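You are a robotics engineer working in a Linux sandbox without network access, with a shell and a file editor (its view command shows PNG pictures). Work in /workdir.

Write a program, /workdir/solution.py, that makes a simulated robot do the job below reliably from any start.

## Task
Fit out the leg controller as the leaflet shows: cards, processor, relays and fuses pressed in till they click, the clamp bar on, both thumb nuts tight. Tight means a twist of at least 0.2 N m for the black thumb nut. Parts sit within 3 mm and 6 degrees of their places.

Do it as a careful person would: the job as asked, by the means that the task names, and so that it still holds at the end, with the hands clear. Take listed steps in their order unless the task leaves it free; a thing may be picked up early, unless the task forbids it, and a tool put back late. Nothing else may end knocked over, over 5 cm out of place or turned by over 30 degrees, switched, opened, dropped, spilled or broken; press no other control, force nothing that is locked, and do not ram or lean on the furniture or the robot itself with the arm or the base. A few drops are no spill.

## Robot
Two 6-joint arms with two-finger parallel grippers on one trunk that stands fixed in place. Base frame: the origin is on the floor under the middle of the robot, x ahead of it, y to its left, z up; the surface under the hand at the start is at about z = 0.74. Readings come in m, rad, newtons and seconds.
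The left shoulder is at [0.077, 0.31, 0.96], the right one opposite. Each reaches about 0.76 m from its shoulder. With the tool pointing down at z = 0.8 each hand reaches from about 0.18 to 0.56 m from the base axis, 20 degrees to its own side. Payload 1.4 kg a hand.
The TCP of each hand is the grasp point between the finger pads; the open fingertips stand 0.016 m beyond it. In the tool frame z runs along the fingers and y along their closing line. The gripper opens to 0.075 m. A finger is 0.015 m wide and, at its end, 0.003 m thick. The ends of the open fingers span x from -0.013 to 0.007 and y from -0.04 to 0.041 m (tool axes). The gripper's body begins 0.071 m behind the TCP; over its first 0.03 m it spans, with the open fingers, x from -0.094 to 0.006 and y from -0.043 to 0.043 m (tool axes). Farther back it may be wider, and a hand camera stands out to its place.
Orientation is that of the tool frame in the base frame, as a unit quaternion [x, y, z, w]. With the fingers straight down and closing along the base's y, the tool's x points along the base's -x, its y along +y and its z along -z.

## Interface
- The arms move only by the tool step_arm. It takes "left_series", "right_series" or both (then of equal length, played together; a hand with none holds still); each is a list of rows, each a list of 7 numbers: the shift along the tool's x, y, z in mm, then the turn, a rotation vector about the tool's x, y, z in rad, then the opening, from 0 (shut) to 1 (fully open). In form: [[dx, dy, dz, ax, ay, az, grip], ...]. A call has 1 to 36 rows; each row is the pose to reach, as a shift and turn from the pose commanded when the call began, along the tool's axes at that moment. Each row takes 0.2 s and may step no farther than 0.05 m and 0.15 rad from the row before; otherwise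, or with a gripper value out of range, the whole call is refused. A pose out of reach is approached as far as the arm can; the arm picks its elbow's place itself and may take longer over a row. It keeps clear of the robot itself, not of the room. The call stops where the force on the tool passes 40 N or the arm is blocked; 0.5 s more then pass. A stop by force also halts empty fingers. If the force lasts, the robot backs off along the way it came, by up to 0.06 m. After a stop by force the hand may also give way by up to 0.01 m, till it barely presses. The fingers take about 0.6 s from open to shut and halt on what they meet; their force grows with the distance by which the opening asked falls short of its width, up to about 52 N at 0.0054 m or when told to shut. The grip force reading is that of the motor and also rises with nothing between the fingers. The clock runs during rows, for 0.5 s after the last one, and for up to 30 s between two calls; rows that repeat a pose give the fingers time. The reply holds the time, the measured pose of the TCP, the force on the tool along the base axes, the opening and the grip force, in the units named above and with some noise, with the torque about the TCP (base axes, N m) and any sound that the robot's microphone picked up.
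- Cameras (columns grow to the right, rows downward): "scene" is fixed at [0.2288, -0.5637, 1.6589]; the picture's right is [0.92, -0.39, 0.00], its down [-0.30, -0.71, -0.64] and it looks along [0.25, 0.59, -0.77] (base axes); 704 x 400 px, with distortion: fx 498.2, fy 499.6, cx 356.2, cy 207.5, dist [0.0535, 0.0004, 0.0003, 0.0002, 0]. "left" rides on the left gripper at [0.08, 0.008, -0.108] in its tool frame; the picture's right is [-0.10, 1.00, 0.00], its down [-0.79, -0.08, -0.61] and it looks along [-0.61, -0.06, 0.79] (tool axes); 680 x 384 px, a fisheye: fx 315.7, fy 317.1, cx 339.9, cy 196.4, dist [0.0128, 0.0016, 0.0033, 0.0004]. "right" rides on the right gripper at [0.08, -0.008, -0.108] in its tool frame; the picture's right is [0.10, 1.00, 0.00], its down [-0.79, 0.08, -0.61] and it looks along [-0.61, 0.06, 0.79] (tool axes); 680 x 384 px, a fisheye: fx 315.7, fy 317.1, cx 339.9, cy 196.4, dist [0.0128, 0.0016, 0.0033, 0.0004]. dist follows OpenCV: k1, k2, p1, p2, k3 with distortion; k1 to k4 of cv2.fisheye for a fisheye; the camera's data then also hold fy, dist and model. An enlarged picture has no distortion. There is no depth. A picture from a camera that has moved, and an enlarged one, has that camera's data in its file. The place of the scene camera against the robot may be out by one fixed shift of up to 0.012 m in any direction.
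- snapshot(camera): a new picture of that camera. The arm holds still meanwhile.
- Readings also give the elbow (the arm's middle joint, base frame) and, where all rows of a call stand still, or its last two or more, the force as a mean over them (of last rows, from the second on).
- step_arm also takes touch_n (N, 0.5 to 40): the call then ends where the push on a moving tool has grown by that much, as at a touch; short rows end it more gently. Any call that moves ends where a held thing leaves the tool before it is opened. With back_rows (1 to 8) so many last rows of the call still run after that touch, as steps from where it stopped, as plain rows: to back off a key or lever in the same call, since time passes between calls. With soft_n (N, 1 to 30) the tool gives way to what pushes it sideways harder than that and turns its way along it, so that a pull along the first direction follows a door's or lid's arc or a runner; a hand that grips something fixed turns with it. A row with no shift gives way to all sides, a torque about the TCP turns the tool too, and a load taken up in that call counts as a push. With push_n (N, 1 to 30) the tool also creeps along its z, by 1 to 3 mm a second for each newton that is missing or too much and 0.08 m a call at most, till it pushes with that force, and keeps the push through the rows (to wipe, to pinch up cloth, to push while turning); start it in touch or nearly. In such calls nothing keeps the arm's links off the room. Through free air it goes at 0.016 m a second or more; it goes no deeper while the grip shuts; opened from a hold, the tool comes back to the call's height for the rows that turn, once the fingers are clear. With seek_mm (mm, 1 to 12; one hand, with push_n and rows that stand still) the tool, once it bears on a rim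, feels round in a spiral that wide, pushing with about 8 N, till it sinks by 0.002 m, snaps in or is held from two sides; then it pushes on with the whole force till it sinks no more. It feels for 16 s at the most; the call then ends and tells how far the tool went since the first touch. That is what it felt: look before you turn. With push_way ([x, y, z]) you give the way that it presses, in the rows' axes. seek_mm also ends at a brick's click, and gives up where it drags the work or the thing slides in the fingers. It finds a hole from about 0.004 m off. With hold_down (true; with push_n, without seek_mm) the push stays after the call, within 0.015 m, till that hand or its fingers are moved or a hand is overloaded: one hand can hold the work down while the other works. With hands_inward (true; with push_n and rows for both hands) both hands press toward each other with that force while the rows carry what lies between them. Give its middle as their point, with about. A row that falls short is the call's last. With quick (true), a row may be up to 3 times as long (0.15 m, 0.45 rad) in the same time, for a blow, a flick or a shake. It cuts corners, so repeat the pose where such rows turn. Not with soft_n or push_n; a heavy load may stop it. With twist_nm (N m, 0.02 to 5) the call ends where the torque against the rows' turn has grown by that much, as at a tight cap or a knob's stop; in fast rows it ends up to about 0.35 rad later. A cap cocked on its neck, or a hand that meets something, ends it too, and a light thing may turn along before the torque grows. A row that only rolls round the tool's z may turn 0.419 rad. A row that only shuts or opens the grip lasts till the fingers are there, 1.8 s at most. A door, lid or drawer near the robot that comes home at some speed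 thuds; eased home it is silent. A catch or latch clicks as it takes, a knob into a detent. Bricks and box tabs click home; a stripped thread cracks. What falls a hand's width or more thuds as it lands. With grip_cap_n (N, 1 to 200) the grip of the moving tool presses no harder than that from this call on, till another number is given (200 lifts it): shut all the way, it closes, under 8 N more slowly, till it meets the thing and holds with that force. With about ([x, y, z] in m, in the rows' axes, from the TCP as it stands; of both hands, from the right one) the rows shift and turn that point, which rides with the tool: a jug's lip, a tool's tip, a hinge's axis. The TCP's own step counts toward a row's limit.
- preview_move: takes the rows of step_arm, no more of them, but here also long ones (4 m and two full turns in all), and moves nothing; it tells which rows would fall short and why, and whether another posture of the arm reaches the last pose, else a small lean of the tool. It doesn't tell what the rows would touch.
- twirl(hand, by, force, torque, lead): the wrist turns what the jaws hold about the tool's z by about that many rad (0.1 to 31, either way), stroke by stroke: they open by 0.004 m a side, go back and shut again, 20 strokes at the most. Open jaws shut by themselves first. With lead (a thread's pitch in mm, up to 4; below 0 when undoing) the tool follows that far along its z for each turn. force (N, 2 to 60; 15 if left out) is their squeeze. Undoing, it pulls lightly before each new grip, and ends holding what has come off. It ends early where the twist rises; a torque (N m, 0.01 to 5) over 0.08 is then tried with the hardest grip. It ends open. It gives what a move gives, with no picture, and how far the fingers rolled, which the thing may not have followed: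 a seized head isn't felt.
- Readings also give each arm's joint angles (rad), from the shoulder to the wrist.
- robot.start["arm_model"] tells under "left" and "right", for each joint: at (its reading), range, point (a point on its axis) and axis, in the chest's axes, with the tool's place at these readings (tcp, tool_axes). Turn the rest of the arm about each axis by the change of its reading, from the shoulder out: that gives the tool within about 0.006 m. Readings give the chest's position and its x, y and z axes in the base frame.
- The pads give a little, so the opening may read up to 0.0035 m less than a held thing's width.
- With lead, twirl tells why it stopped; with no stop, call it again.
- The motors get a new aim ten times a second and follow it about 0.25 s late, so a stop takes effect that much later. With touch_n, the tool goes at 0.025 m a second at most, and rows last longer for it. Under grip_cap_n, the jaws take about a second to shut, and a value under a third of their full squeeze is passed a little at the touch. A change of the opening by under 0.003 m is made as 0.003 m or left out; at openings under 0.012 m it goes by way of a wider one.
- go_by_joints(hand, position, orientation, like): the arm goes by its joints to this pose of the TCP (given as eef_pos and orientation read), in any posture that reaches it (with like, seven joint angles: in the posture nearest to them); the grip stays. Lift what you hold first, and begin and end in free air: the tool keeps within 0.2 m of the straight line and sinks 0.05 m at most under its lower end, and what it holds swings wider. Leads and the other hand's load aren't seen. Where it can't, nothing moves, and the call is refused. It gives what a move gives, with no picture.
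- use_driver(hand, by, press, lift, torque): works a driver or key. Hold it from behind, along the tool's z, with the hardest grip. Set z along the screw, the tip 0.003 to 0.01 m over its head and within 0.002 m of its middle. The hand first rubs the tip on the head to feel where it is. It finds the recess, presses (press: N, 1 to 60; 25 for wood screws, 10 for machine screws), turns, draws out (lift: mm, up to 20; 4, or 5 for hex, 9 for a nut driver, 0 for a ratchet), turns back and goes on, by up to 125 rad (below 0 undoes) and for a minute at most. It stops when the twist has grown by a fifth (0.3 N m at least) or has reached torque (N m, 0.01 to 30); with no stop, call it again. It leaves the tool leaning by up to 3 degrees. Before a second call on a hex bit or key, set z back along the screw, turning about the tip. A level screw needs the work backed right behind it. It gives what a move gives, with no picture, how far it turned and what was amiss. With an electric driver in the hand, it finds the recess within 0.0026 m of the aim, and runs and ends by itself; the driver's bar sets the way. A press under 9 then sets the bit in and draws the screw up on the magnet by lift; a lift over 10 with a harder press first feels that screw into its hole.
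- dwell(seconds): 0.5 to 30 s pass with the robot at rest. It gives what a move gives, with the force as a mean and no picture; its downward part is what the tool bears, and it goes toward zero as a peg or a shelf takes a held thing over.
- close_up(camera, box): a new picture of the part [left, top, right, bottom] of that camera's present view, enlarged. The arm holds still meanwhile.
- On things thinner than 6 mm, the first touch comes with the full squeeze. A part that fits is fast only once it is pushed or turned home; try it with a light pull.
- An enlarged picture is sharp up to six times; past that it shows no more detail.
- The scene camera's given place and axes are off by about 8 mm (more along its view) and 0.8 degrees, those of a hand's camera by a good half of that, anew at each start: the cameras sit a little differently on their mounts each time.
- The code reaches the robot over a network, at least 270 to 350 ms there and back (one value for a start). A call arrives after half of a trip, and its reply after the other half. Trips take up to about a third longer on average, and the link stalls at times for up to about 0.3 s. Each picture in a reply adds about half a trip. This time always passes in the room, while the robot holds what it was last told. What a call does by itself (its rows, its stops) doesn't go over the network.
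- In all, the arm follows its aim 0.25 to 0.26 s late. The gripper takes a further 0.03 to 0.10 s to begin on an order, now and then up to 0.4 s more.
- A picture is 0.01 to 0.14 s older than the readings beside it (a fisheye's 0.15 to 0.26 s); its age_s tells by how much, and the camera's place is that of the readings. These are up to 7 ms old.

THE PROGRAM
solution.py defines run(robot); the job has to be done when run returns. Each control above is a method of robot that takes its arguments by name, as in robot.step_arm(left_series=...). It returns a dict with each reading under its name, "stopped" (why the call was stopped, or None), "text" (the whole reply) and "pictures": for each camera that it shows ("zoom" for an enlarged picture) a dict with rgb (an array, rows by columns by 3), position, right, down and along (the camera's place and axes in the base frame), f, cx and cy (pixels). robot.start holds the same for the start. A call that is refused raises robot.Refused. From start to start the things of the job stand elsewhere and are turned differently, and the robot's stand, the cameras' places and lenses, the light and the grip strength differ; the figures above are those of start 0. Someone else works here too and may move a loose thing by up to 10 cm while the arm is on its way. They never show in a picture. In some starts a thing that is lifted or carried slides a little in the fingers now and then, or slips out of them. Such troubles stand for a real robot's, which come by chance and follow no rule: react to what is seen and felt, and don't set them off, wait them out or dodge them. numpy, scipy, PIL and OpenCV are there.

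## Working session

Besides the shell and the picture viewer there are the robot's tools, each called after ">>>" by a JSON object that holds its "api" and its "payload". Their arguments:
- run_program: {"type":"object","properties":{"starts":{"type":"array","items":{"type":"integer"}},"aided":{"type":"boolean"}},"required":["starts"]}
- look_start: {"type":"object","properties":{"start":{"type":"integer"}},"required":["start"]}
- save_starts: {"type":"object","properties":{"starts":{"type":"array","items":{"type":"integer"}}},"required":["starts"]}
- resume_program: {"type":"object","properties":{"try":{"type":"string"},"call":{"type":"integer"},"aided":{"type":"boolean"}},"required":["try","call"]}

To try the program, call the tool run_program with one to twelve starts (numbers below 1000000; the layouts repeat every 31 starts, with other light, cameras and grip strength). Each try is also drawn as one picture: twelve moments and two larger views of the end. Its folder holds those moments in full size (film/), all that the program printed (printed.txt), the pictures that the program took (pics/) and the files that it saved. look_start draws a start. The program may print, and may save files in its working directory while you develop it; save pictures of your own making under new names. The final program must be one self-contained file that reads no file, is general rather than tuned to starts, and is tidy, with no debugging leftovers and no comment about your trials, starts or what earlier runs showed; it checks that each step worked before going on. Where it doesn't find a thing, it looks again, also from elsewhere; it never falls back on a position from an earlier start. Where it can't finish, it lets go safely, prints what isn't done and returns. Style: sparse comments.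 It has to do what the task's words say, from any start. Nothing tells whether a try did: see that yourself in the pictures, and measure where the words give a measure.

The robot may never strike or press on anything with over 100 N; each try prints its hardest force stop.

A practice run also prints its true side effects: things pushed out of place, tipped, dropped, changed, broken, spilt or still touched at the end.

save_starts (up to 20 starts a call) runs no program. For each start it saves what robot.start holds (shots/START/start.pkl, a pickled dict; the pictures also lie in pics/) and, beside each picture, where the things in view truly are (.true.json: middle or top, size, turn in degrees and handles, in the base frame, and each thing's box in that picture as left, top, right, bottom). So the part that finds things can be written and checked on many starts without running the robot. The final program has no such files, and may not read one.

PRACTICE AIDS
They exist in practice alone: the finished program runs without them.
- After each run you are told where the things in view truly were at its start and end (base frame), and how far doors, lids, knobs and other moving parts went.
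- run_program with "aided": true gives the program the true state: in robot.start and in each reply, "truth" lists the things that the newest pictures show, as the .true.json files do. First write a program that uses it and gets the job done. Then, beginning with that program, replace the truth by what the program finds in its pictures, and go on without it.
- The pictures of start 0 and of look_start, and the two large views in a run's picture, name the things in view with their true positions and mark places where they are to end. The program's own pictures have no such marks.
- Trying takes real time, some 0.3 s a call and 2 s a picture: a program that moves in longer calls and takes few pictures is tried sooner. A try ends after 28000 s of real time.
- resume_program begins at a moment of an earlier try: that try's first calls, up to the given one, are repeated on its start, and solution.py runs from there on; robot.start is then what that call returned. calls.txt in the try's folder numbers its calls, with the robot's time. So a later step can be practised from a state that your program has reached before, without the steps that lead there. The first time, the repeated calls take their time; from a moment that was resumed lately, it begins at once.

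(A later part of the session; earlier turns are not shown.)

>>> {"api": "run_program", "payload": {"starts": [124,125,126,127,128,129,130,131,132,133,134,135], "aided": false}}

```text
start 124: the program ran to its end; ended at 2796 s after 1239 calls; force stops 0; side effects: none; picture: runs/066_start124/film.png
truly, at the start (base frame, m): leg controller chassis middle [0.47, 0.054, 0.785], turned 34.0 degrees; orange clamp bar middle [0.538, 0.33, 0.763], turned -90.0 degrees; purple motor card middle [0.472, 0.411, 0.775], turned -90.0 degrees; purple motor card middle [0.472, 0.355, 0.775], turned -90.0 degrees; purple motor card middle [0.503, 0.297, 0.765], turned 102.0 degrees; purple motor card middle [0.434, 0.219, 0.756], turned 62.0 degrees; yellow blade fuse middle [0.637, -0.267, 0.756], turned 0.0 degrees; green blade fuse middle [0.447, -0.171, 0.755], turned 55.0 degrees; orange blade fuse middle [0.599, -0.319, 0.755], turned 21.0 degrees; red blade fuse middle [0.508, -0.223, 0.755], turned 147.0 degrees; blue power relay middle [0.409, -0.282, 0.751], turned 71.0 degrees; blue power relay middle [0.43, -0.372, 0.751], turned -57.0 degrees; red processor module middle [0.556, -0.156, 0.764], turned -90.0 degrees; black thumb nut middle [0.646, 0.341, 0.747], turned -87.0 degrees; black thumb nut middle [0.582, 0.403, 0.758], turned 71.0 degrees; fuse and relay board middle [0.53, -0.228, 0.753], turned -90.0 degrees
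truly, at the end (base frame, m): leg controller chassis middle [0.47, 0.053, 0.785], turned 34.0 degrees; orange clamp bar middle [0.447, 0.088, 0.814], turned 34.0 degrees; purple motor card middle [0.404, 0.06, 0.787], turned 34.0 degrees; purple motor card middle [0.434, 0.08, 0.787], turned 34.0 degrees; purple motor card middle [0.464, 0.1, 0.787], turned 34.0 degrees; purple motor card middle [0.494, 0.12, 0.787], turned 34.0 degrees; yellow blade fuse middle [0.406, -0.034, 0.78], turned 34.0 degrees; green blade fuse middle [0.428, -0.02, 0.78], turned -146.0 degrees; orange blade fuse middle [0.449, -0.006, 0.78], turned 34.0 degrees; red blade fuse middle [0.471, 0.009, 0.78], turned 34.0 degrees; blue power relay middle [0.574, 0.077, 0.781], turned -146.0 degrees; blue power relay middle [0.543, 0.056, 0.781], turned 34.0 degrees; red processor module middle [0.506, 0.032, 0.776], turned 34.0 degrees; black thumb nut middle [0.53, 0.144, 0.825], turned -27.0 degrees; black thumb nut middle [0.364, 0.033, 0.825], turned 179.0 degrees; motor card board middle [0.53, 0.33, 0.753], turned -90.0 degrees
The leg controller is fitted out.

start 125: the program ran to its end; ended at 2912 s after 1326 calls; force stops 0; side effects: none; picture: runs/066_start125/film.png
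truly, at the start (base frame, m): leg controller chassis middle [0.497, -0.07, 0.785], turned 3.0 degrees; orange clamp bar middle [0.548, 0.226, 0.763], turned -92.0 degrees; purple motor card middle [0.484, 0.31, 0.775], turned -92.0 degrees; purple motor card middle [0.482, 0.254, 0.775], turned -92.0 degrees; purple motor card middle [0.481, 0.198, 0.775], turned -92.0 degrees; purple motor card middle [0.457, 0.11, 0.756], turned 1.0 degrees; yellow blade fuse middle [0.562, -0.362, 0.755], turned 100.0 degrees; green blade fuse middle [0.484, -0.219, 0.755], turned -176.0 degrees; orange blade fuse middle [0.475, -0.445, 0.755], turned -76.0 degrees; red blade fuse middle [0.458, -0.273, 0.755], turned -108.0 degrees; blue power relay middle [0.609, -0.494, 0.754], turned -59.0 degrees; blue power relay middle [0.413, -0.437, 0.751], turned 7.0 degrees; red processor module middle [0.537, -0.205, 0.762], turned -174.0 degrees; black thumb nut middle [0.505, 0.361, 0.752], turned 149.0 degrees; black thumb nut middle [0.621, 0.248, 0.758], turned 126.0 degrees; fuse and relay board middle [0.53, -0.326, 0.753], turned -87.0 degrees
truly, at the end (base frame, m): leg controller chassis middle [0.494, -0.068, 0.785], turned 4.0 degrees; orange clamp bar middle [0.492, -0.026, 0.814], turned 4.0 degrees; purple motor card middle [0.44, -0.03, 0.787], turned 4.0 degrees; purple motor card middle [0.476, -0.027, 0.787], turned 4.0 degrees; purple motor card middle [0.548, -0.022, 0.787], turned 4.0 degrees; purple motor card middle [0.512, -0.025, 0.787], turned 4.0 degrees; yellow blade fuse middle [0.395, -0.113, 0.78], turned -176.0 degrees; green blade fuse middle [0.421, -0.111, 0.78], turned -176.0 degrees; orange blade fuse middle [0.447, -0.109, 0.78], turned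 4.0 degrees; red blade fuse middle [0.473, -0.108, 0.78], turned -176.0 degrees; blue power relay middle [0.597, -0.099, 0.781], turned 4.0 degrees; blue power relay middle [0.559, -0.102, 0.781], turned -176.0 degrees; red processor module middle [0.515, -0.105, 0.776], turned 4.0 degrees; black thumb nut middle [0.591, -0.019, 0.825], turned -17.0 degrees; black thumb nut middle [0.392, -0.033, 0.825], turned 124.0 degrees; fuse and relay board middle [0.53, -0.326, 0.753], turned -87.0 degrees
The leg controller is fitted out.

start 126: the program ran to its end; ended at 2518 s after 1171 calls; force stops 0; side effects: none; picture: runs/066_start126/film.png
truly, at the start (base frame, m): leg controller chassis middle [0.51, -0.063, 0.785], turned -15.0 degrees; orange clamp bar middle [0.542, 0.23, 0.763], turned -90.0 degrees; purple motor card middle [0.476, 0.311, 0.775], turned -90.0 degrees; purple motor card middle [0.476, 0.255, 0.775], turned -90.0 degrees; purple motor card middle [0.476, 0.199, 0.775], turned -90.0 degrees; purple motor card middle [0.49, 0.107, 0.756], turned 18.0 degrees; yellow blade fuse middle [0.541, -0.466, 0.749], turned -103.0 degrees; green blade fuse middle [0.445, -0.207, 0.755], turned 122.0 degrees; orange blade fuse middle [0.403, -0.428, 0.744], turned -164.0 degrees; red blade fuse middle [0.485, -0.328, 0.755], turned 144.0 degrees; blue power relay middle [0.576, -0.363, 0.762], turned 116.0 degrees; blue power relay middle [0.499, -0.495, 0.754], turned -47.0 degrees; red processor module middle [0.502, -0.27, 0.763], turned -45.0 degrees; black thumb nut middle [0.592, 0.26, 0.758], turned -90.0 degrees; black thumb nut middle [0.605, 0.187, 0.758], turned -73.0 degrees; fuse and relay board middle [0.53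, -0.33, 0.753], turned -90.0 degrees
truly, at the end (base frame, m): leg controller chassis middle [0.51, -0.063, 0.785], turned -15.0 degrees; orange clamp bar middle [0.522, -0.023, 0.814], turned -15.0 degrees; purple motor card middle [0.541, -0.028, 0.787], turned -15.0 degrees; purple motor card middle [0.472, -0.009, 0.787], turned -15.0 degrees; purple motor card middle [0.507, -0.018, 0.787], turned -15.0 degrees; purple motor card middle [0.576, -0.038, 0.787], turned -15.0 degrees; yellow blade fuse middle [0.402, -0.072, 0.78], turned 165.0 degrees; green blade fuse middle [0.427, -0.079, 0.78], turned 165.0 degrees; orange blade fuse middle [0.452, -0.086, 0.78], turned -15.0 degrees; red blade fuse middle [0.477, -0.093, 0.78], turned -15.0 degrees; blue power relay middle [0.56, -0.116, 0.781], turned -15.0 degrees; blue power relay middle [0.597, -0.126, 0.782], turned 165.0 degrees; red processor module middle [0.518, -0.104, 0.776], turned -15.0 degrees; black thumb nut middle [0.425, 0.004, 0.825], turned -140.0 degrees; black thumb nut middle [0.618, -0.049, 0.825], turned 148.0 degrees; fuse and relay board middle [0.53, -0.33, 0.753], turned -90.0 degrees
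The leg controller is fitted out.

start 127: the program ran to its end; ended at 2577 s after 1135 calls; force stops 0; side effects: none; picture: runs/066_start127/film.png
truly, at the start (base frame, m): leg controller chassis middle [0.528, 0.135, 0.785], turned -172.0 degrees; orange clamp bar middle [0.53, 0.386, 0.763], turned -85.0 degrees; purple motor card middle [0.457, 0.46, 0.775], turned -84.0 degrees; purple motor card middle [0.462, 0.405, 0.775], turned -84.0 degrees; purple motor card middle [0.467, 0.351, 0.776], turned -85.0 degrees; purple motor card middle [0.447, 0.324, 0.762], turned 95.0 degrees; yellow blade fuse middle [0.49, -0.317, 0.75], turned -94.0 degrees; green blade fuse middle [0.523, -0.16, 0.755], turned 2.0 degrees; orange blade fuse middle [0.592, -0.255, 0.755], turned 164.0 degrees; red blade fuse middle [0.55, -0.065, 0.755], turned 90.0 degrees; blue power relay middle [0.469, -0.235, 0.762], turned -17.0 degrees; blue power relay middle [0.583, -0.209, 0.762], turned 32.0 degrees; red processor module middle [0.555, -0.108, 0.764], turned -90.0 degrees; black thumb nut middle [0.576, 0.483, 0.758], turned 104.0 degrees; black thumb nut middle [0.431, 0.516, 0.753], turned -176.0 degrees; motor card board middle [0.522, 0.385, 0.753], turned -85.0 degrees
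truly, at the end (base frame, m): leg controller chassis middle [0.527, 0.137, 0.785], turned -172.0 degrees; orange clamp bar middle [0.533, 0.096, 0.814], turned -171.0 degrees; purple motor card middle [0.512, 0.092, 0.787], turned -172.0 degrees; purple motor card middle [0.584, 0.103, 0.787], turned -172.0 degrees; purple motor card middle [0.477, 0.087, 0.787], turned -172.0 degrees; purple motor card middle [0.548, 0.098, 0.787], turned -172.0 degrees; yellow blade fuse middle [0.622, 0.189, 0.78], turned 8.0 degrees; green blade fuse middle [0.596, 0.186, 0.78], turned 8.0 degrees; orange blade fuse middle [0.57, 0.182, 0.78], turned -172.0 degrees; red blade fuse middle [0.545, 0.178, 0.78], turned 8.0 degrees; blue power relay middle [0.422, 0.16, 0.781], turned -172.0 degrees; blue power relay middle [0.46, 0.166, 0.781], turned -172.0 degrees; red processor module middle [0.503, 0.172, 0.776], turned -172.0 degrees; black thumb nut middle [0.632, 0.11, 0.825], turned 57.0 degrees; black thumb nut middle [0.434, 0.081, 0.825], turned -159.0 degrees; motor card board middle [0.522, 0.385, 0.753], turned -85.0 degrees
The leg controller is fitted out.

start 128: the program ran to its end; ended at 2647 s after 1210 calls; force stops 0; side effects: none; picture: runs/066_start128/film.png
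truly, at the start (base frame, m): leg controller chassis middle [0.566, 0.139, 0.785], turned -89.0 degrees; orange clamp bar middle [0.539, 0.425, 0.763], turned -91.0 degrees; purple motor card middle [0.474, 0.507, 0.775], turned -91.0 degrees; purple motor card middle [0.473, 0.451, 0.775], turned -91.0 degrees; purple motor card middle [0.465, 0.295, 0.752], turned -88.0 degrees; purple motor card middle [0.416, 0.353, 0.752], turned -1.0 degrees; yellow blade fuse middle [0.412, -0.252, 0.749], turned 168.0 degrees; green blade fuse middle [0.531, -0.019, 0.755], turned -112.0 degrees; orange blade fuse middle [0.591, -0.096, 0.755], turned -112.0 degrees; red blade fuse middle [0.449, -0.002, 0.755], turned 90.0 degrees; blue power relay middle [0.599, -0.237, 0.762], turned -97.0 degrees; blue power relay middle [0.47, -0.184, 0.762], turned -79.0 degrees; red processor module middle [0.514, -0.093, 0.764], turned 135.0 degrees; black thumb nut middle [0.475, 0.573, 0.753], turned 9.0 degrees; black thumb nut middle [0.598, 0.461, 0.758], turned -143.0 degrees; motor card board middle [0.531, 0.425, 0.753], turned -91.0 degrees
truly, at the end (base frame, m): leg controller chassis middle [0.528, 0.147, 0.785], turned -90.0 degrees; orange clamp bar middle [0.569, 0.147, 0.814], turned 90.0 degrees; purple motor card middle [0.57, 0.163, 0.787], turned -90.0 degrees; purple motor card middle [0.57, 0.199, 0.787], turned -90.0 degrees; purple motor card middle [0.57, 0.091, 0.787], turned -90.0 degrees; purple motor card middle [0.57, 0.127, 0.787], turned -90.0 degrees; yellow blade fuse middle [0.489, 0.249, 0.78], turned -90.0 degrees; green blade fuse middle [0.489, 0.223, 0.78], turned -90.0 degrees; orange blade fuse middle [0.49, 0.197, 0.78], turned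 -90.0 degrees; red blade fuse middle [0.49, 0.171, 0.78], turned -90.0 degrees; blue power relay middle [0.49, 0.047, 0.782], turned -90.0 degrees; blue power relay middle [0.49, 0.085, 0.781], turned -90.0 degrees; red processor module middle [0.49, 0.129, 0.776], turned -90.0 degrees; black thumb nut middle [0.57, 0.047, 0.825], turned 177.0 degrees; black thumb nut middle [0.57, 0.247, 0.825], turned 30.0 degrees; motor card board middle [0.531, 0.425, 0.753], turned -91.0 degrees
The leg controller is fitted out.

start 129: the program ran to its end; ended at 2542 s after 1121 calls; force stops 0; side effects: none; picture: runs/066_start129/film.png
truly, at the start (base frame, m): leg controller chassis middle [0.509, 0.132, 0.785], turned -91.0 degrees; orange clamp bar middle [0.535, 0.428, 0.763], turned -90.0 degrees; purple motor card middle [0.47, 0.51, 0.775], turned -90.0 degrees; purple motor card middle [0.469, 0.454, 0.775], turned -90.0 degrees; purple motor card middle [0.469, 0.398, 0.775], turned -90.0 degrees; purple motor card middle [0.457, 0.298, 0.754], turned -79.0 degrees; yellow blade fuse middle [0.52, -0.273, 0.75], turned -82.0 degrees; green blade fuse middle [0.438, -0.072, 0.755], turned -169.0 degrees; orange blade fuse middle [0.562, -0.103, 0.755], turned 161.0 degrees; red blade fuse middle [0.468, -0.102, 0.768], turned -90.0 degrees; blue power relay middle [0.536, -0.171, 0.762], turned -162.0 degrees; blue power relay middle [0.436, -0.233, 0.762], turned -163.0 degrees; red processor module middle [0.555, -0.058, 0.764], turned -90.0 degrees; black thumb nut middle [0.585, 0.409, 0.758], turned -75.0 degrees; black thumb nut middle [0.595, 0.353, 0.758], turned -77.0 degrees; motor card board middle [0.527, 0.428, 0.753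], turned -90.0 degrees
truly, at the end (base frame, m): leg controller chassis middle [0.507, 0.133, 0.785], turned -90.0 degrees; orange clamp bar middle [0.55, 0.132, 0.814], turned 90.0 degrees; purple motor card middle [0.549, 0.112, 0.787], turned -90.0 degrees; purple motor card middle [0.549, 0.184, 0.787], turned -90.0 degrees; purple motor card middle [0.549, 0.148, 0.787], turned -90.0 degrees; purple motor card middle [0.549, 0.076, 0.787], turned -90.0 degrees; yellow blade fuse middle [0.47, 0.235, 0.78], turned -90.0 degrees; green blade fuse middle [0.469, 0.209, 0.78], turned 90.0 degrees; orange blade fuse middle [0.469, 0.183, 0.78], turned -90.0 degrees; red blade fuse middle [0.469, 0.157, 0.78], turned -90.0 degrees; blue power relay middle [0.469, 0.033, 0.781], turned -90.0 degrees; blue power relay middle [0.469, 0.071, 0.782], turned 90.0 degrees; red processor module middle [0.469, 0.115, 0.776], turned -90.0 degrees; black thumb nut middle [0.55, 0.233, 0.825], turned 69.0 degrees; black thumb nut middle [0.549, 0.033, 0.825], turned 142.0 degrees; motor card board middle [0.526, 0.428, 0.753], turned -90.0 degrees
The leg controller is fitted out.

start 130: the program ran to its end; ended at 2711 s after 1156 calls; force stops 0; side effects: none; picture: runs/066_start130/film.png
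truly, at the start (base frame, m): leg controller chassis middle [0.473, 0.051, 0.785], turned 75.0 degrees; orange clamp bar middle [0.538, 0.33, 0.763], turned -90.0 degrees; purple motor card middle [0.472, 0.411, 0.775], turned -90.0 degrees; purple motor card middle [0.472, 0.355, 0.775], turned -90.0 degrees; purple motor card middle [0.472, 0.299, 0.775], turned -90.0 degrees; purple motor card middle [0.419, 0.28, 0.753], turned 165.0 degrees; yellow blade fuse middle [0.434, -0.294, 0.755], turned -63.0 degrees; green blade fuse middle [0.478, -0.116, 0.755], turned 88.0 degrees; orange blade fuse middle [0.643, -0.051, 0.756], turned 151.0 degrees; red blade fuse middle [0.539, -0.223, 0.767], turned 145.0 degrees; blue power relay middle [0.584, -0.21, 0.762], turned 107.0 degrees; blue power relay middle [0.573, -0.275, 0.762], turned -31.0 degrees; red processor module middle [0.554, -0.158, 0.764], turned -90.0 degrees; black thumb nut middle [0.645, 0.265, 0.747], turned 139.0 degrees; black thumb nut middle [0.588, 0.275, 0.758], turned -90.0 degrees; fuse and relay board middle [0.529, -0.23, 0.753], turned -90.0 degrees
truly, at the end (base frame, m): leg controller chassis middle [0.471, 0.052, 0.785], turned 75.0 degrees; orange clamp bar middle [0.431, 0.062, 0.814], turned -105.0 degrees; purple motor card middle [0.427, 0.047, 0.787], turned 75.0 degrees; purple motor card middle [0.445, 0.117, 0.787], turned 75.0 degrees; purple motor card middle [0.436, 0.082, 0.787], turned 75.0 degrees; purple motor card middle [0.417, 0.013, 0.787], turned 75.0 degrees; yellow blade fuse middle [0.482, -0.056, 0.78], turned -105.0 degrees; green blade fuse middle [0.489, -0.031, 0.78], turned -105.0 degrees; orange blade fuse middle [0.495, -0.006, 0.78],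 turned -105.0 degrees; red blade fuse middle [0.502, 0.019, 0.78], turned 75.0 degrees; blue power relay middle [0.533, 0.139, 0.781], turned -105.0 degrees; blue power relay middle [0.524, 0.102, 0.781], turned -105.0 degrees; red processor module middle [0.512, 0.06, 0.776], turned 75.0 degrees; black thumb nut middle [0.456, 0.159, 0.825], turned -21.0 degrees; black thumb nut middle [0.405, -0.034, 0.825], turned -177.0 degrees; motor card board middle [0.529, 0.33, 0.753], turned -90.0 degrees
The leg controller is fitted out.

start 131: the program ran to its end; ended at 2833 s after 1301 calls; force stops 0; side effects: none; picture: runs/066_start131/film.png
truly, at the start (base frame, m): leg controller chassis middle [0.506, 0.054, 0.785], turned 171.0 degrees; orange clamp bar middle [0.517, 0.329, 0.763], turned -88.0 degrees; purple motor card middle [0.449, 0.408, 0.775], turned -88.0 degrees; purple motor card middle [0.45, 0.352, 0.775], turned -88.0 degrees; purple motor card middle [0.452, 0.296, 0.775], turned -88.0 degrees; purple motor card middle [0.437, 0.27, 0.76], turned 91.0 degrees; yellow blade fuse middle [0.536, -0.269, 0.755], turned 50.0 degrees; green blade fuse middle [0.489, -0.108, 0.755], turned 91.0 degrees; orange blade fuse middle [0.605, -0.262, 0.755], turned -19.0 degrees; red blade fuse middle [0.553, -0.194, 0.755], turned 41.0 degrees; blue power relay middle [0.503, -0.345, 0.762], turned -111.0 degrees; blue power relay middle [0.6, -0.32, 0.762], turned -48.0 degrees; red processor module middle [0.556, -0.115, 0.762], turned -125.0 degrees; black thumb nut middle [0.574, 0.32, 0.758], turned -76.0 degrees; black thumb nut middle [0.585, 0.41, 0.758], turned -73.0 degrees; motor card board middle [0.509, 0.328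, 0.753], turned -88.0 degrees
truly, at the end (base frame, m): leg controller chassis middle [0.505, 0.054, 0.785], turned 171.0 degrees; orange clamp bar middle [0.499, 0.012, 0.814], turned -9.0 degrees; purple motor card middle [0.549, 0.004, 0.787], turned 171.0 degrees; purple motor card middle [0.478, 0.016, 0.787], turned 171.0 degrees; purple motor card middle [0.442, 0.022, 0.787], turned 171.0 degrees; purple motor card middle [0.513, 0.01, 0.787], turned 171.0 degrees; yellow blade fuse middle [0.611, 0.076, 0.78], turned -9.0 degrees; green blade fuse middle [0.586, 0.08, 0.78], turned -9.0 degrees; orange blade fuse middle [0.56, 0.084, 0.78], turned -9.0 degrees; red blade fuse middle [0.534, 0.088, 0.78], turned -9.0 degrees; blue power relay middle [0.412, 0.108, 0.781], turned 171.0 degrees; blue power relay middle [0.45, 0.102, 0.781], turned -9.0 degrees; red processor module middle [0.493, 0.094, 0.776], turned 171.0 degrees; black thumb nut middle [0.399, 0.029, 0.825], turned -137.0 degrees; black thumb nut middle [0.597, -0.003, 0.825], turned -131.0 degrees; motor card board middle [0.508, 0.328, 0.753], turned -88.0 degrees
The leg controller is fitted out.

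start 132: the program ran to its end; ended at 2759 s after 1209 calls; force stops 0; side effects: none; picture: runs/066_start132/film.png
truly, at the start (base frame, m): leg controller chassis middle [0.511, 0.059, 0.785], turned 160.0 degrees; orange clamp bar middle [0.523, 0.33, 0.763], turned -83.0 degrees; purple motor card middle [0.447, 0.403, 0.775], turned -83.0 degrees; purple motor card middle [0.454, 0.347, 0.775], turned -83.0 degrees; purple motor card middle [0.501, 0.274, 0.764], turned -173.0 degrees; purple motor card middle [0.467, 0.236, 0.775], turned -83.0 degrees; yellow blade fuse middle [0.462, -0.382, 0.744], turned -46.0 degrees; green blade fuse middle [0.51, -0.137, 0.755], turned 35.0 degrees; orange blade fuse middle [0.635, -0.369, 0.744], turned -165.0 degrees; red blade fuse middle [0.559, -0.092, 0.75], turned 89.0 degrees; blue power relay middle [0.516, -0.256, 0.762], turned -19.0 degrees; blue power relay middle [0.596, -0.094, 0.758], turned 90.0 degrees; red processor module middle [0.555, -0.158, 0.764], turned -90.0 degrees; black thumb nut middle [0.413, 0.464, 0.753], turned 18.0 degrees; black thumb nut middle [0.567, 0.318, 0.758], turned 3.0 degrees; motor card board middle [0.515, 0.329, 0.753], turned -83.0 degrees
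truly, at the end (base frame, m): leg controller chassis middle [0.51, 0.058, 0.785], turned 160.0 degrees; orange clamp bar middle [0.496, 0.019, 0.814], turned -20.0 degrees; purple motor card middle [0.51, 0.013, 0.787], turned 160.0 degrees; purple motor card middle [0.476, 0.026, 0.787], turned 160.0 degrees; purple motor card middle [0.543, 0.001, 0.787], turned 160.0 degrees; purple motor card middle [0.442, 0.038, 0.787], turned 160.0 degrees; yellow blade fuse middle [0.619, 0.059, 0.78], turned -20.0 degrees; green blade fuse middle [0.594, 0.068, 0.78], turned -20.0 degrees; orange blade fuse middle [0.57, 0.077, 0.78], turned -20.0 degrees; red blade fuse middle [0.545, 0.085, 0.78], turned -20.0 degrees; blue power relay middle [0.465, 0.116, 0.781], turned 160.0 degrees; blue power relay middle [0.429, 0.129, 0.781], turned 160.0 degrees; red processor module middle [0.506, 0.1, 0.777], turned 160.0 degrees; black thumb nut middle [0.589, -0.016, 0.825], turned -108.0 degrees; black thumb nut middle [0.402, 0.054, 0.825], turned -164.0 degrees; motor card board middle [0.514, 0.329, 0.753], turned -83.0 degrees
The leg controller is fitted out.

start 133: the program ran to its end; ended at 2521 s after 1099 calls; force stops 0; side effects: none; picture: runs/066_start133/film.png
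truly, at the start (base frame, m): leg controller chassis middle [0.52, 0.05, 0.785], turned -90.0 degrees; orange clamp bar middle [0.554, 0.328, 0.763], turned -89.0 degrees; purple motor card middle [0.487, 0.409, 0.775], turned -89.0 degrees; purple motor card middle [0.488, 0.353, 0.775], turned -89.0 degrees; purple motor card middle [0.489, 0.297, 0.775], turned -89.0 degrees; purple motor card middle [0.49, 0.241, 0.775], turned -89.0 degrees; yellow blade fuse middle [0.451, -0.292, 0.755], turned -77.0 degrees; green blade fuse middle [0.483, -0.093, 0.75], turned 93.0 degrees; orange blade fuse middle [0.48, -0.379, 0.744], turned -85.0 degrees; red blade fuse middle [0.462, -0.232, 0.755], turned -27.0 degrees; blue power relay middle [0.507, -0.312, 0.762], turned 175.0 degrees; blue power relay middle [0.561, -0.369, 0.755], turned -102.0 degrees; red processor module middle [0.533, -0.202, 0.765], turned -170.0 degrees; black thumb nut middle [0.601, 0.418, 0.758], turned -11.0 degrees; black thumb nut middle [0.595, 0.32, 0.758], turned -176.0 degrees; fuse and relay board middle [0.53, -0.23, 0.753], turned -90.0 degrees
truly, at the end (base frame, m): leg controller chassis middle [0.519, 0.049, 0.785], turned -91.0 degrees; orange clamp bar middle [0.561, 0.049, 0.814], turned 89.0 degrees; purple motor card middle [0.562, 0.1, 0.787], turned -91.0 degrees; purple motor card middle [0.561, 0.028, 0.787], turned -91.0 degrees; purple motor card middle [0.562, 0.064, 0.787], turned -91.0 degrees; purple motor card middle [0.561, -0.008, 0.787], turned -91.0 degrees; yellow blade fuse middle [0.482, 0.152, 0.78], turned -91.0 degrees; green blade fuse middle [0.482, 0.126, 0.78], turned -91.0 degrees; orange blade fuse middle [0.482, 0.1, 0.78], turned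 89.0 degrees; red blade fuse middle [0.482, 0.074, 0.78], turned -91.0 degrees; blue power relay middle [0.481, -0.012, 0.781], turned -91.0 degrees; blue power relay middle [0.48, -0.05, 0.781], turned -91.0 degrees; red processor module middle [0.481, 0.032, 0.776], turned -91.0 degrees; black thumb nut middle [0.562, 0.149, 0.825], turned -173.0 degrees; black thumb nut middle [0.56, -0.051, 0.825], turned -178.0 degrees; motor card board middle [0.542, 0.328, 0.753], turned -90.0 degrees
The leg controller is fitted out.

start 134: the program ran to its end; ended at 2761 s after 1178 calls; force stops 0; side effects: none; picture: runs/066_start134/film.png
truly, at the start (base frame, m): leg controller chassis middle [0.513, 0.055, 0.785], turned 85.0 degrees; orange clamp bar middle [0.533, 0.338, 0.763], turned -84.0 degrees; purple motor card middle [0.459, 0.412, 0.775], turned -84.0 degrees; purple motor card middle [0.465, 0.357, 0.775], turned -84.0 degrees; purple motor card middle [0.47, 0.301, 0.775], turned -84.0 degrees; purple motor card middle [0.476, 0.245, 0.775], turned -84.0 degrees; yellow blade fuse middle [0.504, -0.3, 0.755], turned -131.0 degrees; green blade fuse middle [0.514, -0.193, 0.755], turned 7.0 degrees; orange blade fuse middle [0.429, -0.33, 0.75], turned -176.0 degrees; red blade fuse middle [0.456, -0.176, 0.755], turned 0.0 degrees; blue power relay middle [0.569, -0.338, 0.762], turned -79.0 degrees; blue power relay middle [0.571, -0.19, 0.762], turned -7.0 degrees; red processor module middle [0.547, -0.115, 0.762], turned 84.0 degrees; black thumb nut middle [0.631, 0.446, 0.747], turned -73.0 degrees; black thumb nut middle [0.422, 0.245, 0.75], turned 111.0 degrees; motor card board middle [0.525, 0.337, 0.753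], turned -84.0 degrees
truly, at the end (base frame, m): leg controller chassis middle [0.514, 0.056, 0.785], turned 85.0 degrees; orange clamp bar middle [0.472, 0.06, 0.814], turned 85.0 degrees; purple motor card middle [0.474, 0.08, 0.787], turned 85.0 degrees; purple motor card middle [0.468, 0.009, 0.787], turned 85.0 degrees; purple motor card middle [0.477, 0.116, 0.787], turned 85.0 degrees; purple motor card middle [0.471, 0.044, 0.787], turned 85.0 degrees; yellow blade fuse middle [0.543, -0.049, 0.78], turned 85.0 degrees; green blade fuse middle [0.545, -0.023, 0.78], turned -95.0 degrees; orange blade fuse middle [0.547, 0.003, 0.78], turned 85.0 degrees; red blade fuse middle [0.55, 0.029, 0.781], turned -95.0 degrees; blue power relay middle [0.56, 0.153, 0.781], turned 85.0 degrees; blue power relay middle [0.557, 0.115, 0.781], turned -95.0 degrees; red processor module middle [0.553, 0.071, 0.776], turned 85.0 degrees; black thumb nut middle [0.463, -0.04, 0.825], turned 105.0 degrees; black thumb nut middle [0.481, 0.159, 0.825], turned 104.0 degrees; motor card board middle [0.525, 0.337, 0.753], turned -84.0 degrees
The leg controller is fitted out.

start 135: the program ran to its end; ended at 2501 s after 1082 calls; force stops 0; side effects: none; picture: runs/066_start135/film.png
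truly, at the start (base frame, m): leg controller chassis middle [0.504, 0.055, 0.785], turned 159.0 degrees; orange clamp bar middle [0.527, 0.329, 0.763], turned -86.0 degrees; purple motor card middle [0.455, 0.405, 0.775], turned -86.0 degrees; purple motor card middle [0.459, 0.349, 0.775], turned -86.0 degrees; purple motor card middle [0.463, 0.293, 0.775], turned -86.0 degrees; purple motor card middle [0.447, 0.214, 0.758], turned 92.0 degrees; yellow blade fuse middle [0.451, -0.357, 0.755], turned -64.0 degrees; green blade fuse middle [0.463, -0.18, 0.755], turned 5.0 degrees; orange blade fuse middle [0.6, -0.116, 0.755], turned -19.0 degrees; red blade fuse middle [0.55, -0.196, 0.755], turned -2.0 degrees; blue power relay middle [0.6, -0.309, 0.762], turned 79.0 degrees; blue power relay middle [0.49, -0.355, 0.762], turned -104.0 degrees; red processor module middle [0.538, -0.119, 0.763], turned 138.0 degrees; black thumb nut middle [0.481, 0.458, 0.752], turned 178.0 degrees; black thumb nut middle [0.591, 0.222, 0.758], turned 47.0 degrees; fuse and relay board middle [0.527, -0.234, 0.753], turned -91.0 degrees
truly, at the end (base frame, m): leg controller chassis middle [0.503, 0.055, 0.785], turned 159.0 degrees; orange clamp bar middle [0.489, 0.015, 0.814], turned -21.0 degrees; purple motor card middle [0.469, 0.023, 0.787], turned 159.0 degrees; purple motor card middle [0.436, 0.036, 0.787], turned 159.0 degrees; purple motor card middle [0.503, 0.01, 0.787], turned 159.0 degrees; purple motor card middle [0.536, -0.003, 0.787], turned 159.0 degrees; yellow blade fuse middle [0.612, 0.054, 0.78], turned -21.0 degrees; green blade fuse middle [0.588, 0.063, 0.78], turned -21.0 degrees; orange blade fuse middle [0.564, 0.072, 0.78], turned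 -21.0 degrees; red blade fuse middle [0.54, 0.082, 0.78], turned 159.0 degrees; blue power relay middle [0.459, 0.113, 0.781], turned 159.0 degrees; blue power relay middle [0.424, 0.126, 0.781], turned -21.0 degrees; red processor module middle [0.5, 0.096, 0.776], turned 159.0 degrees; black thumb nut middle [0.581, -0.021, 0.825], turned 50.0 degrees; black thumb nut middle [0.395, 0.052, 0.825], turned -34.0 degrees; motor card board middle [0.519, 0.328, 0.753], turned -86.0 degrees
The leg controller is fitted out.
```

View /workdir/runs/066_start125/film.png

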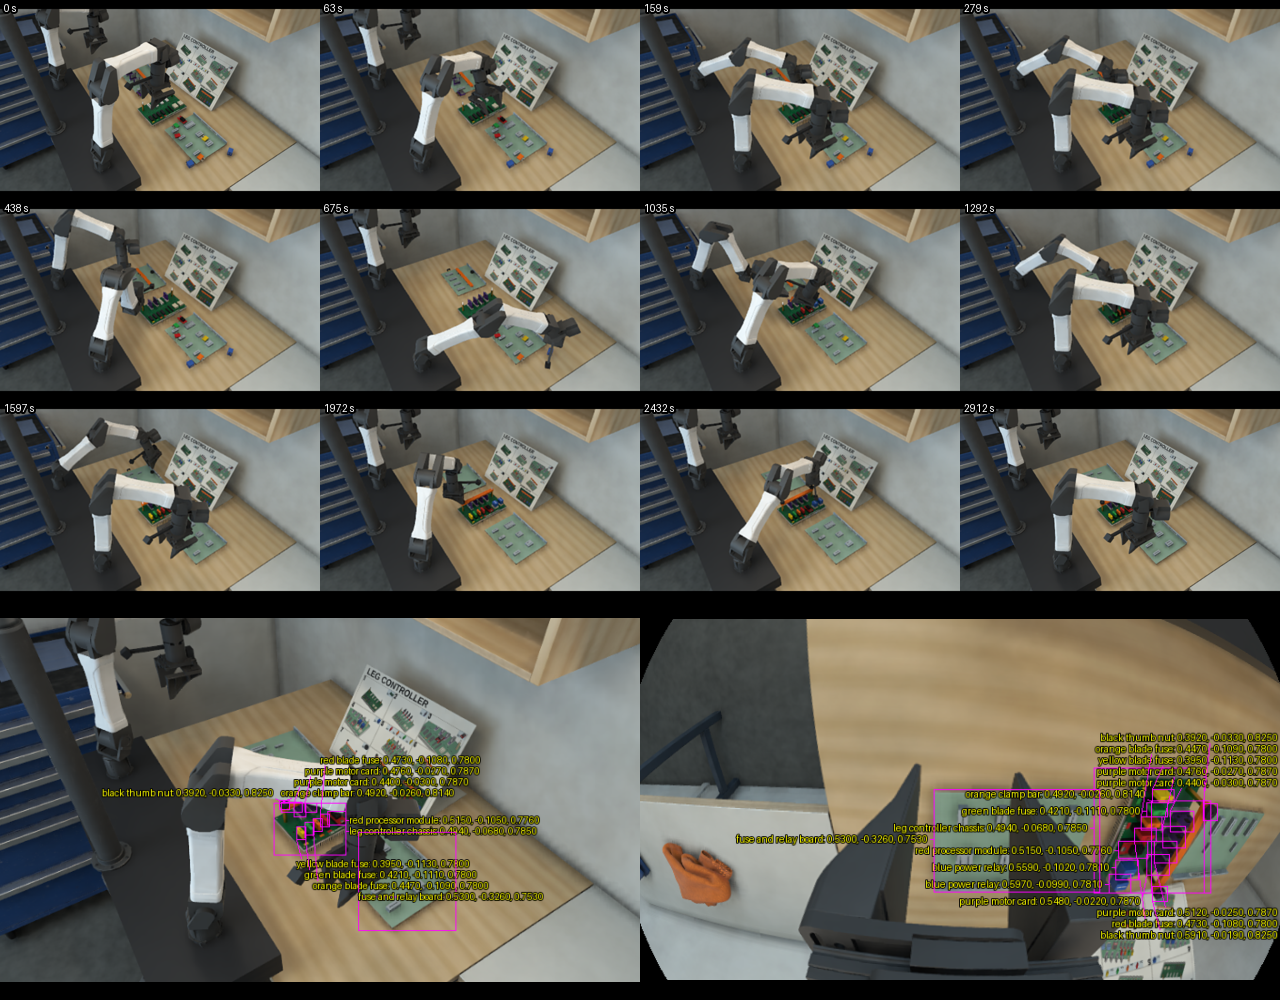

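```bash
cd /workdir; ls runs/066_start125 | head -20; ls runs/066_start125/film; ls runs/066_start125/pics | wc -l; tail -30 runs/066_start125/calls.txt | cut -c1-300; du -sh runs; df -h /workdir | tail -1
```

```text
calls.txt
film
film.png
pics
printed.txt
solution.py
00_0s.png
01_63s.png
02_159s.png
03_279s.png
04_438s.png
05_675s.png
06_1035s.png
07_1292s.png
08_1597s.png
09_1972s.png
10_2432s.png
11_2912s.png
456
1297 2856.2 s step_arm
1298 2857.5 s step_arm
1299 2858.7 s step_arm
1300 2862.0 s step_arm
1301 2862.3 s close_up
1302 2864.1 s step_arm
1303 2865.7 s step_arm
1304 2867.6 s step_arm
1305 2869.1 s step_arm
1306 2871.1 s step_arm
1307 2874.5 s step_arm
1308 2875.8 s step_arm
1309 2877.0 s step_arm
1310 2880.3 s step_arm
1311 2882.3 s step_arm
1312 2883.6 s step_arm
1313 2885.4 s step_arm
1314 2888.8 s step_arm
1315 2890.1 s step_arm
1316 2891.3 s step_arm
1317 2894.6 s step_arm
1318 2896.6 s step_arm
1319 2898.4 s step_arm
1320 2899.8 s step_arm
1321 2901.2 s step_arm
1322 2902.6 s step_arm
1323 2903.8 s step_arm
1324 2906.2 s step_arm
1325 2906.6 s close_up
1326 2911.6 s step_arm
16G	runs
/dev/vda        252G   18G   64G  22% /
```

```bash
cd /workdir && ls pics tmp | head -100 | tr '\n' ' '; echo; ls runs | head -12 | tr '\n' ' '; ls runs/001_start0/pics 2>/dev/null | head -30 | tr '\n' ' '
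```

```text
pics:  tmp: 005_start0_0.png 005_start0_1.png 005_start0_2.png 005_start0_3.png 005_start0_4.png 005_start0_5.png 005_start0_6.png 005_start0_7.png 005_start0_8.png 005_start0_9.png 005_start18_0.png 005_start18_1.png 005_start18_2.png 005_start18_3.png 005_start18_4.png 005_start18_5.png 005_start18_6.png 005_start18_7.png 005_start18_8.png 005_start18_9.png a.png b.png c1.pk card.pk cb.pk ch.pk e1.py e2.py fb.pk fd.pk final.py fkerr.pk fuse.pk fuse.png grip.pk ld.pk mem.txt nf.txt nut.pk nut.png o.txt o1 o1.txt o2 o2.txt proc.pk proc.png relay.pk relay.png sc0.png sc16.png sc24.png sc8.png t.py 
003_start0 004_start0 005_start0 005_start18 006_start12 006_start8 007_start18 008_start18 009_start18 010_start18 011_start18 012_start18 
```

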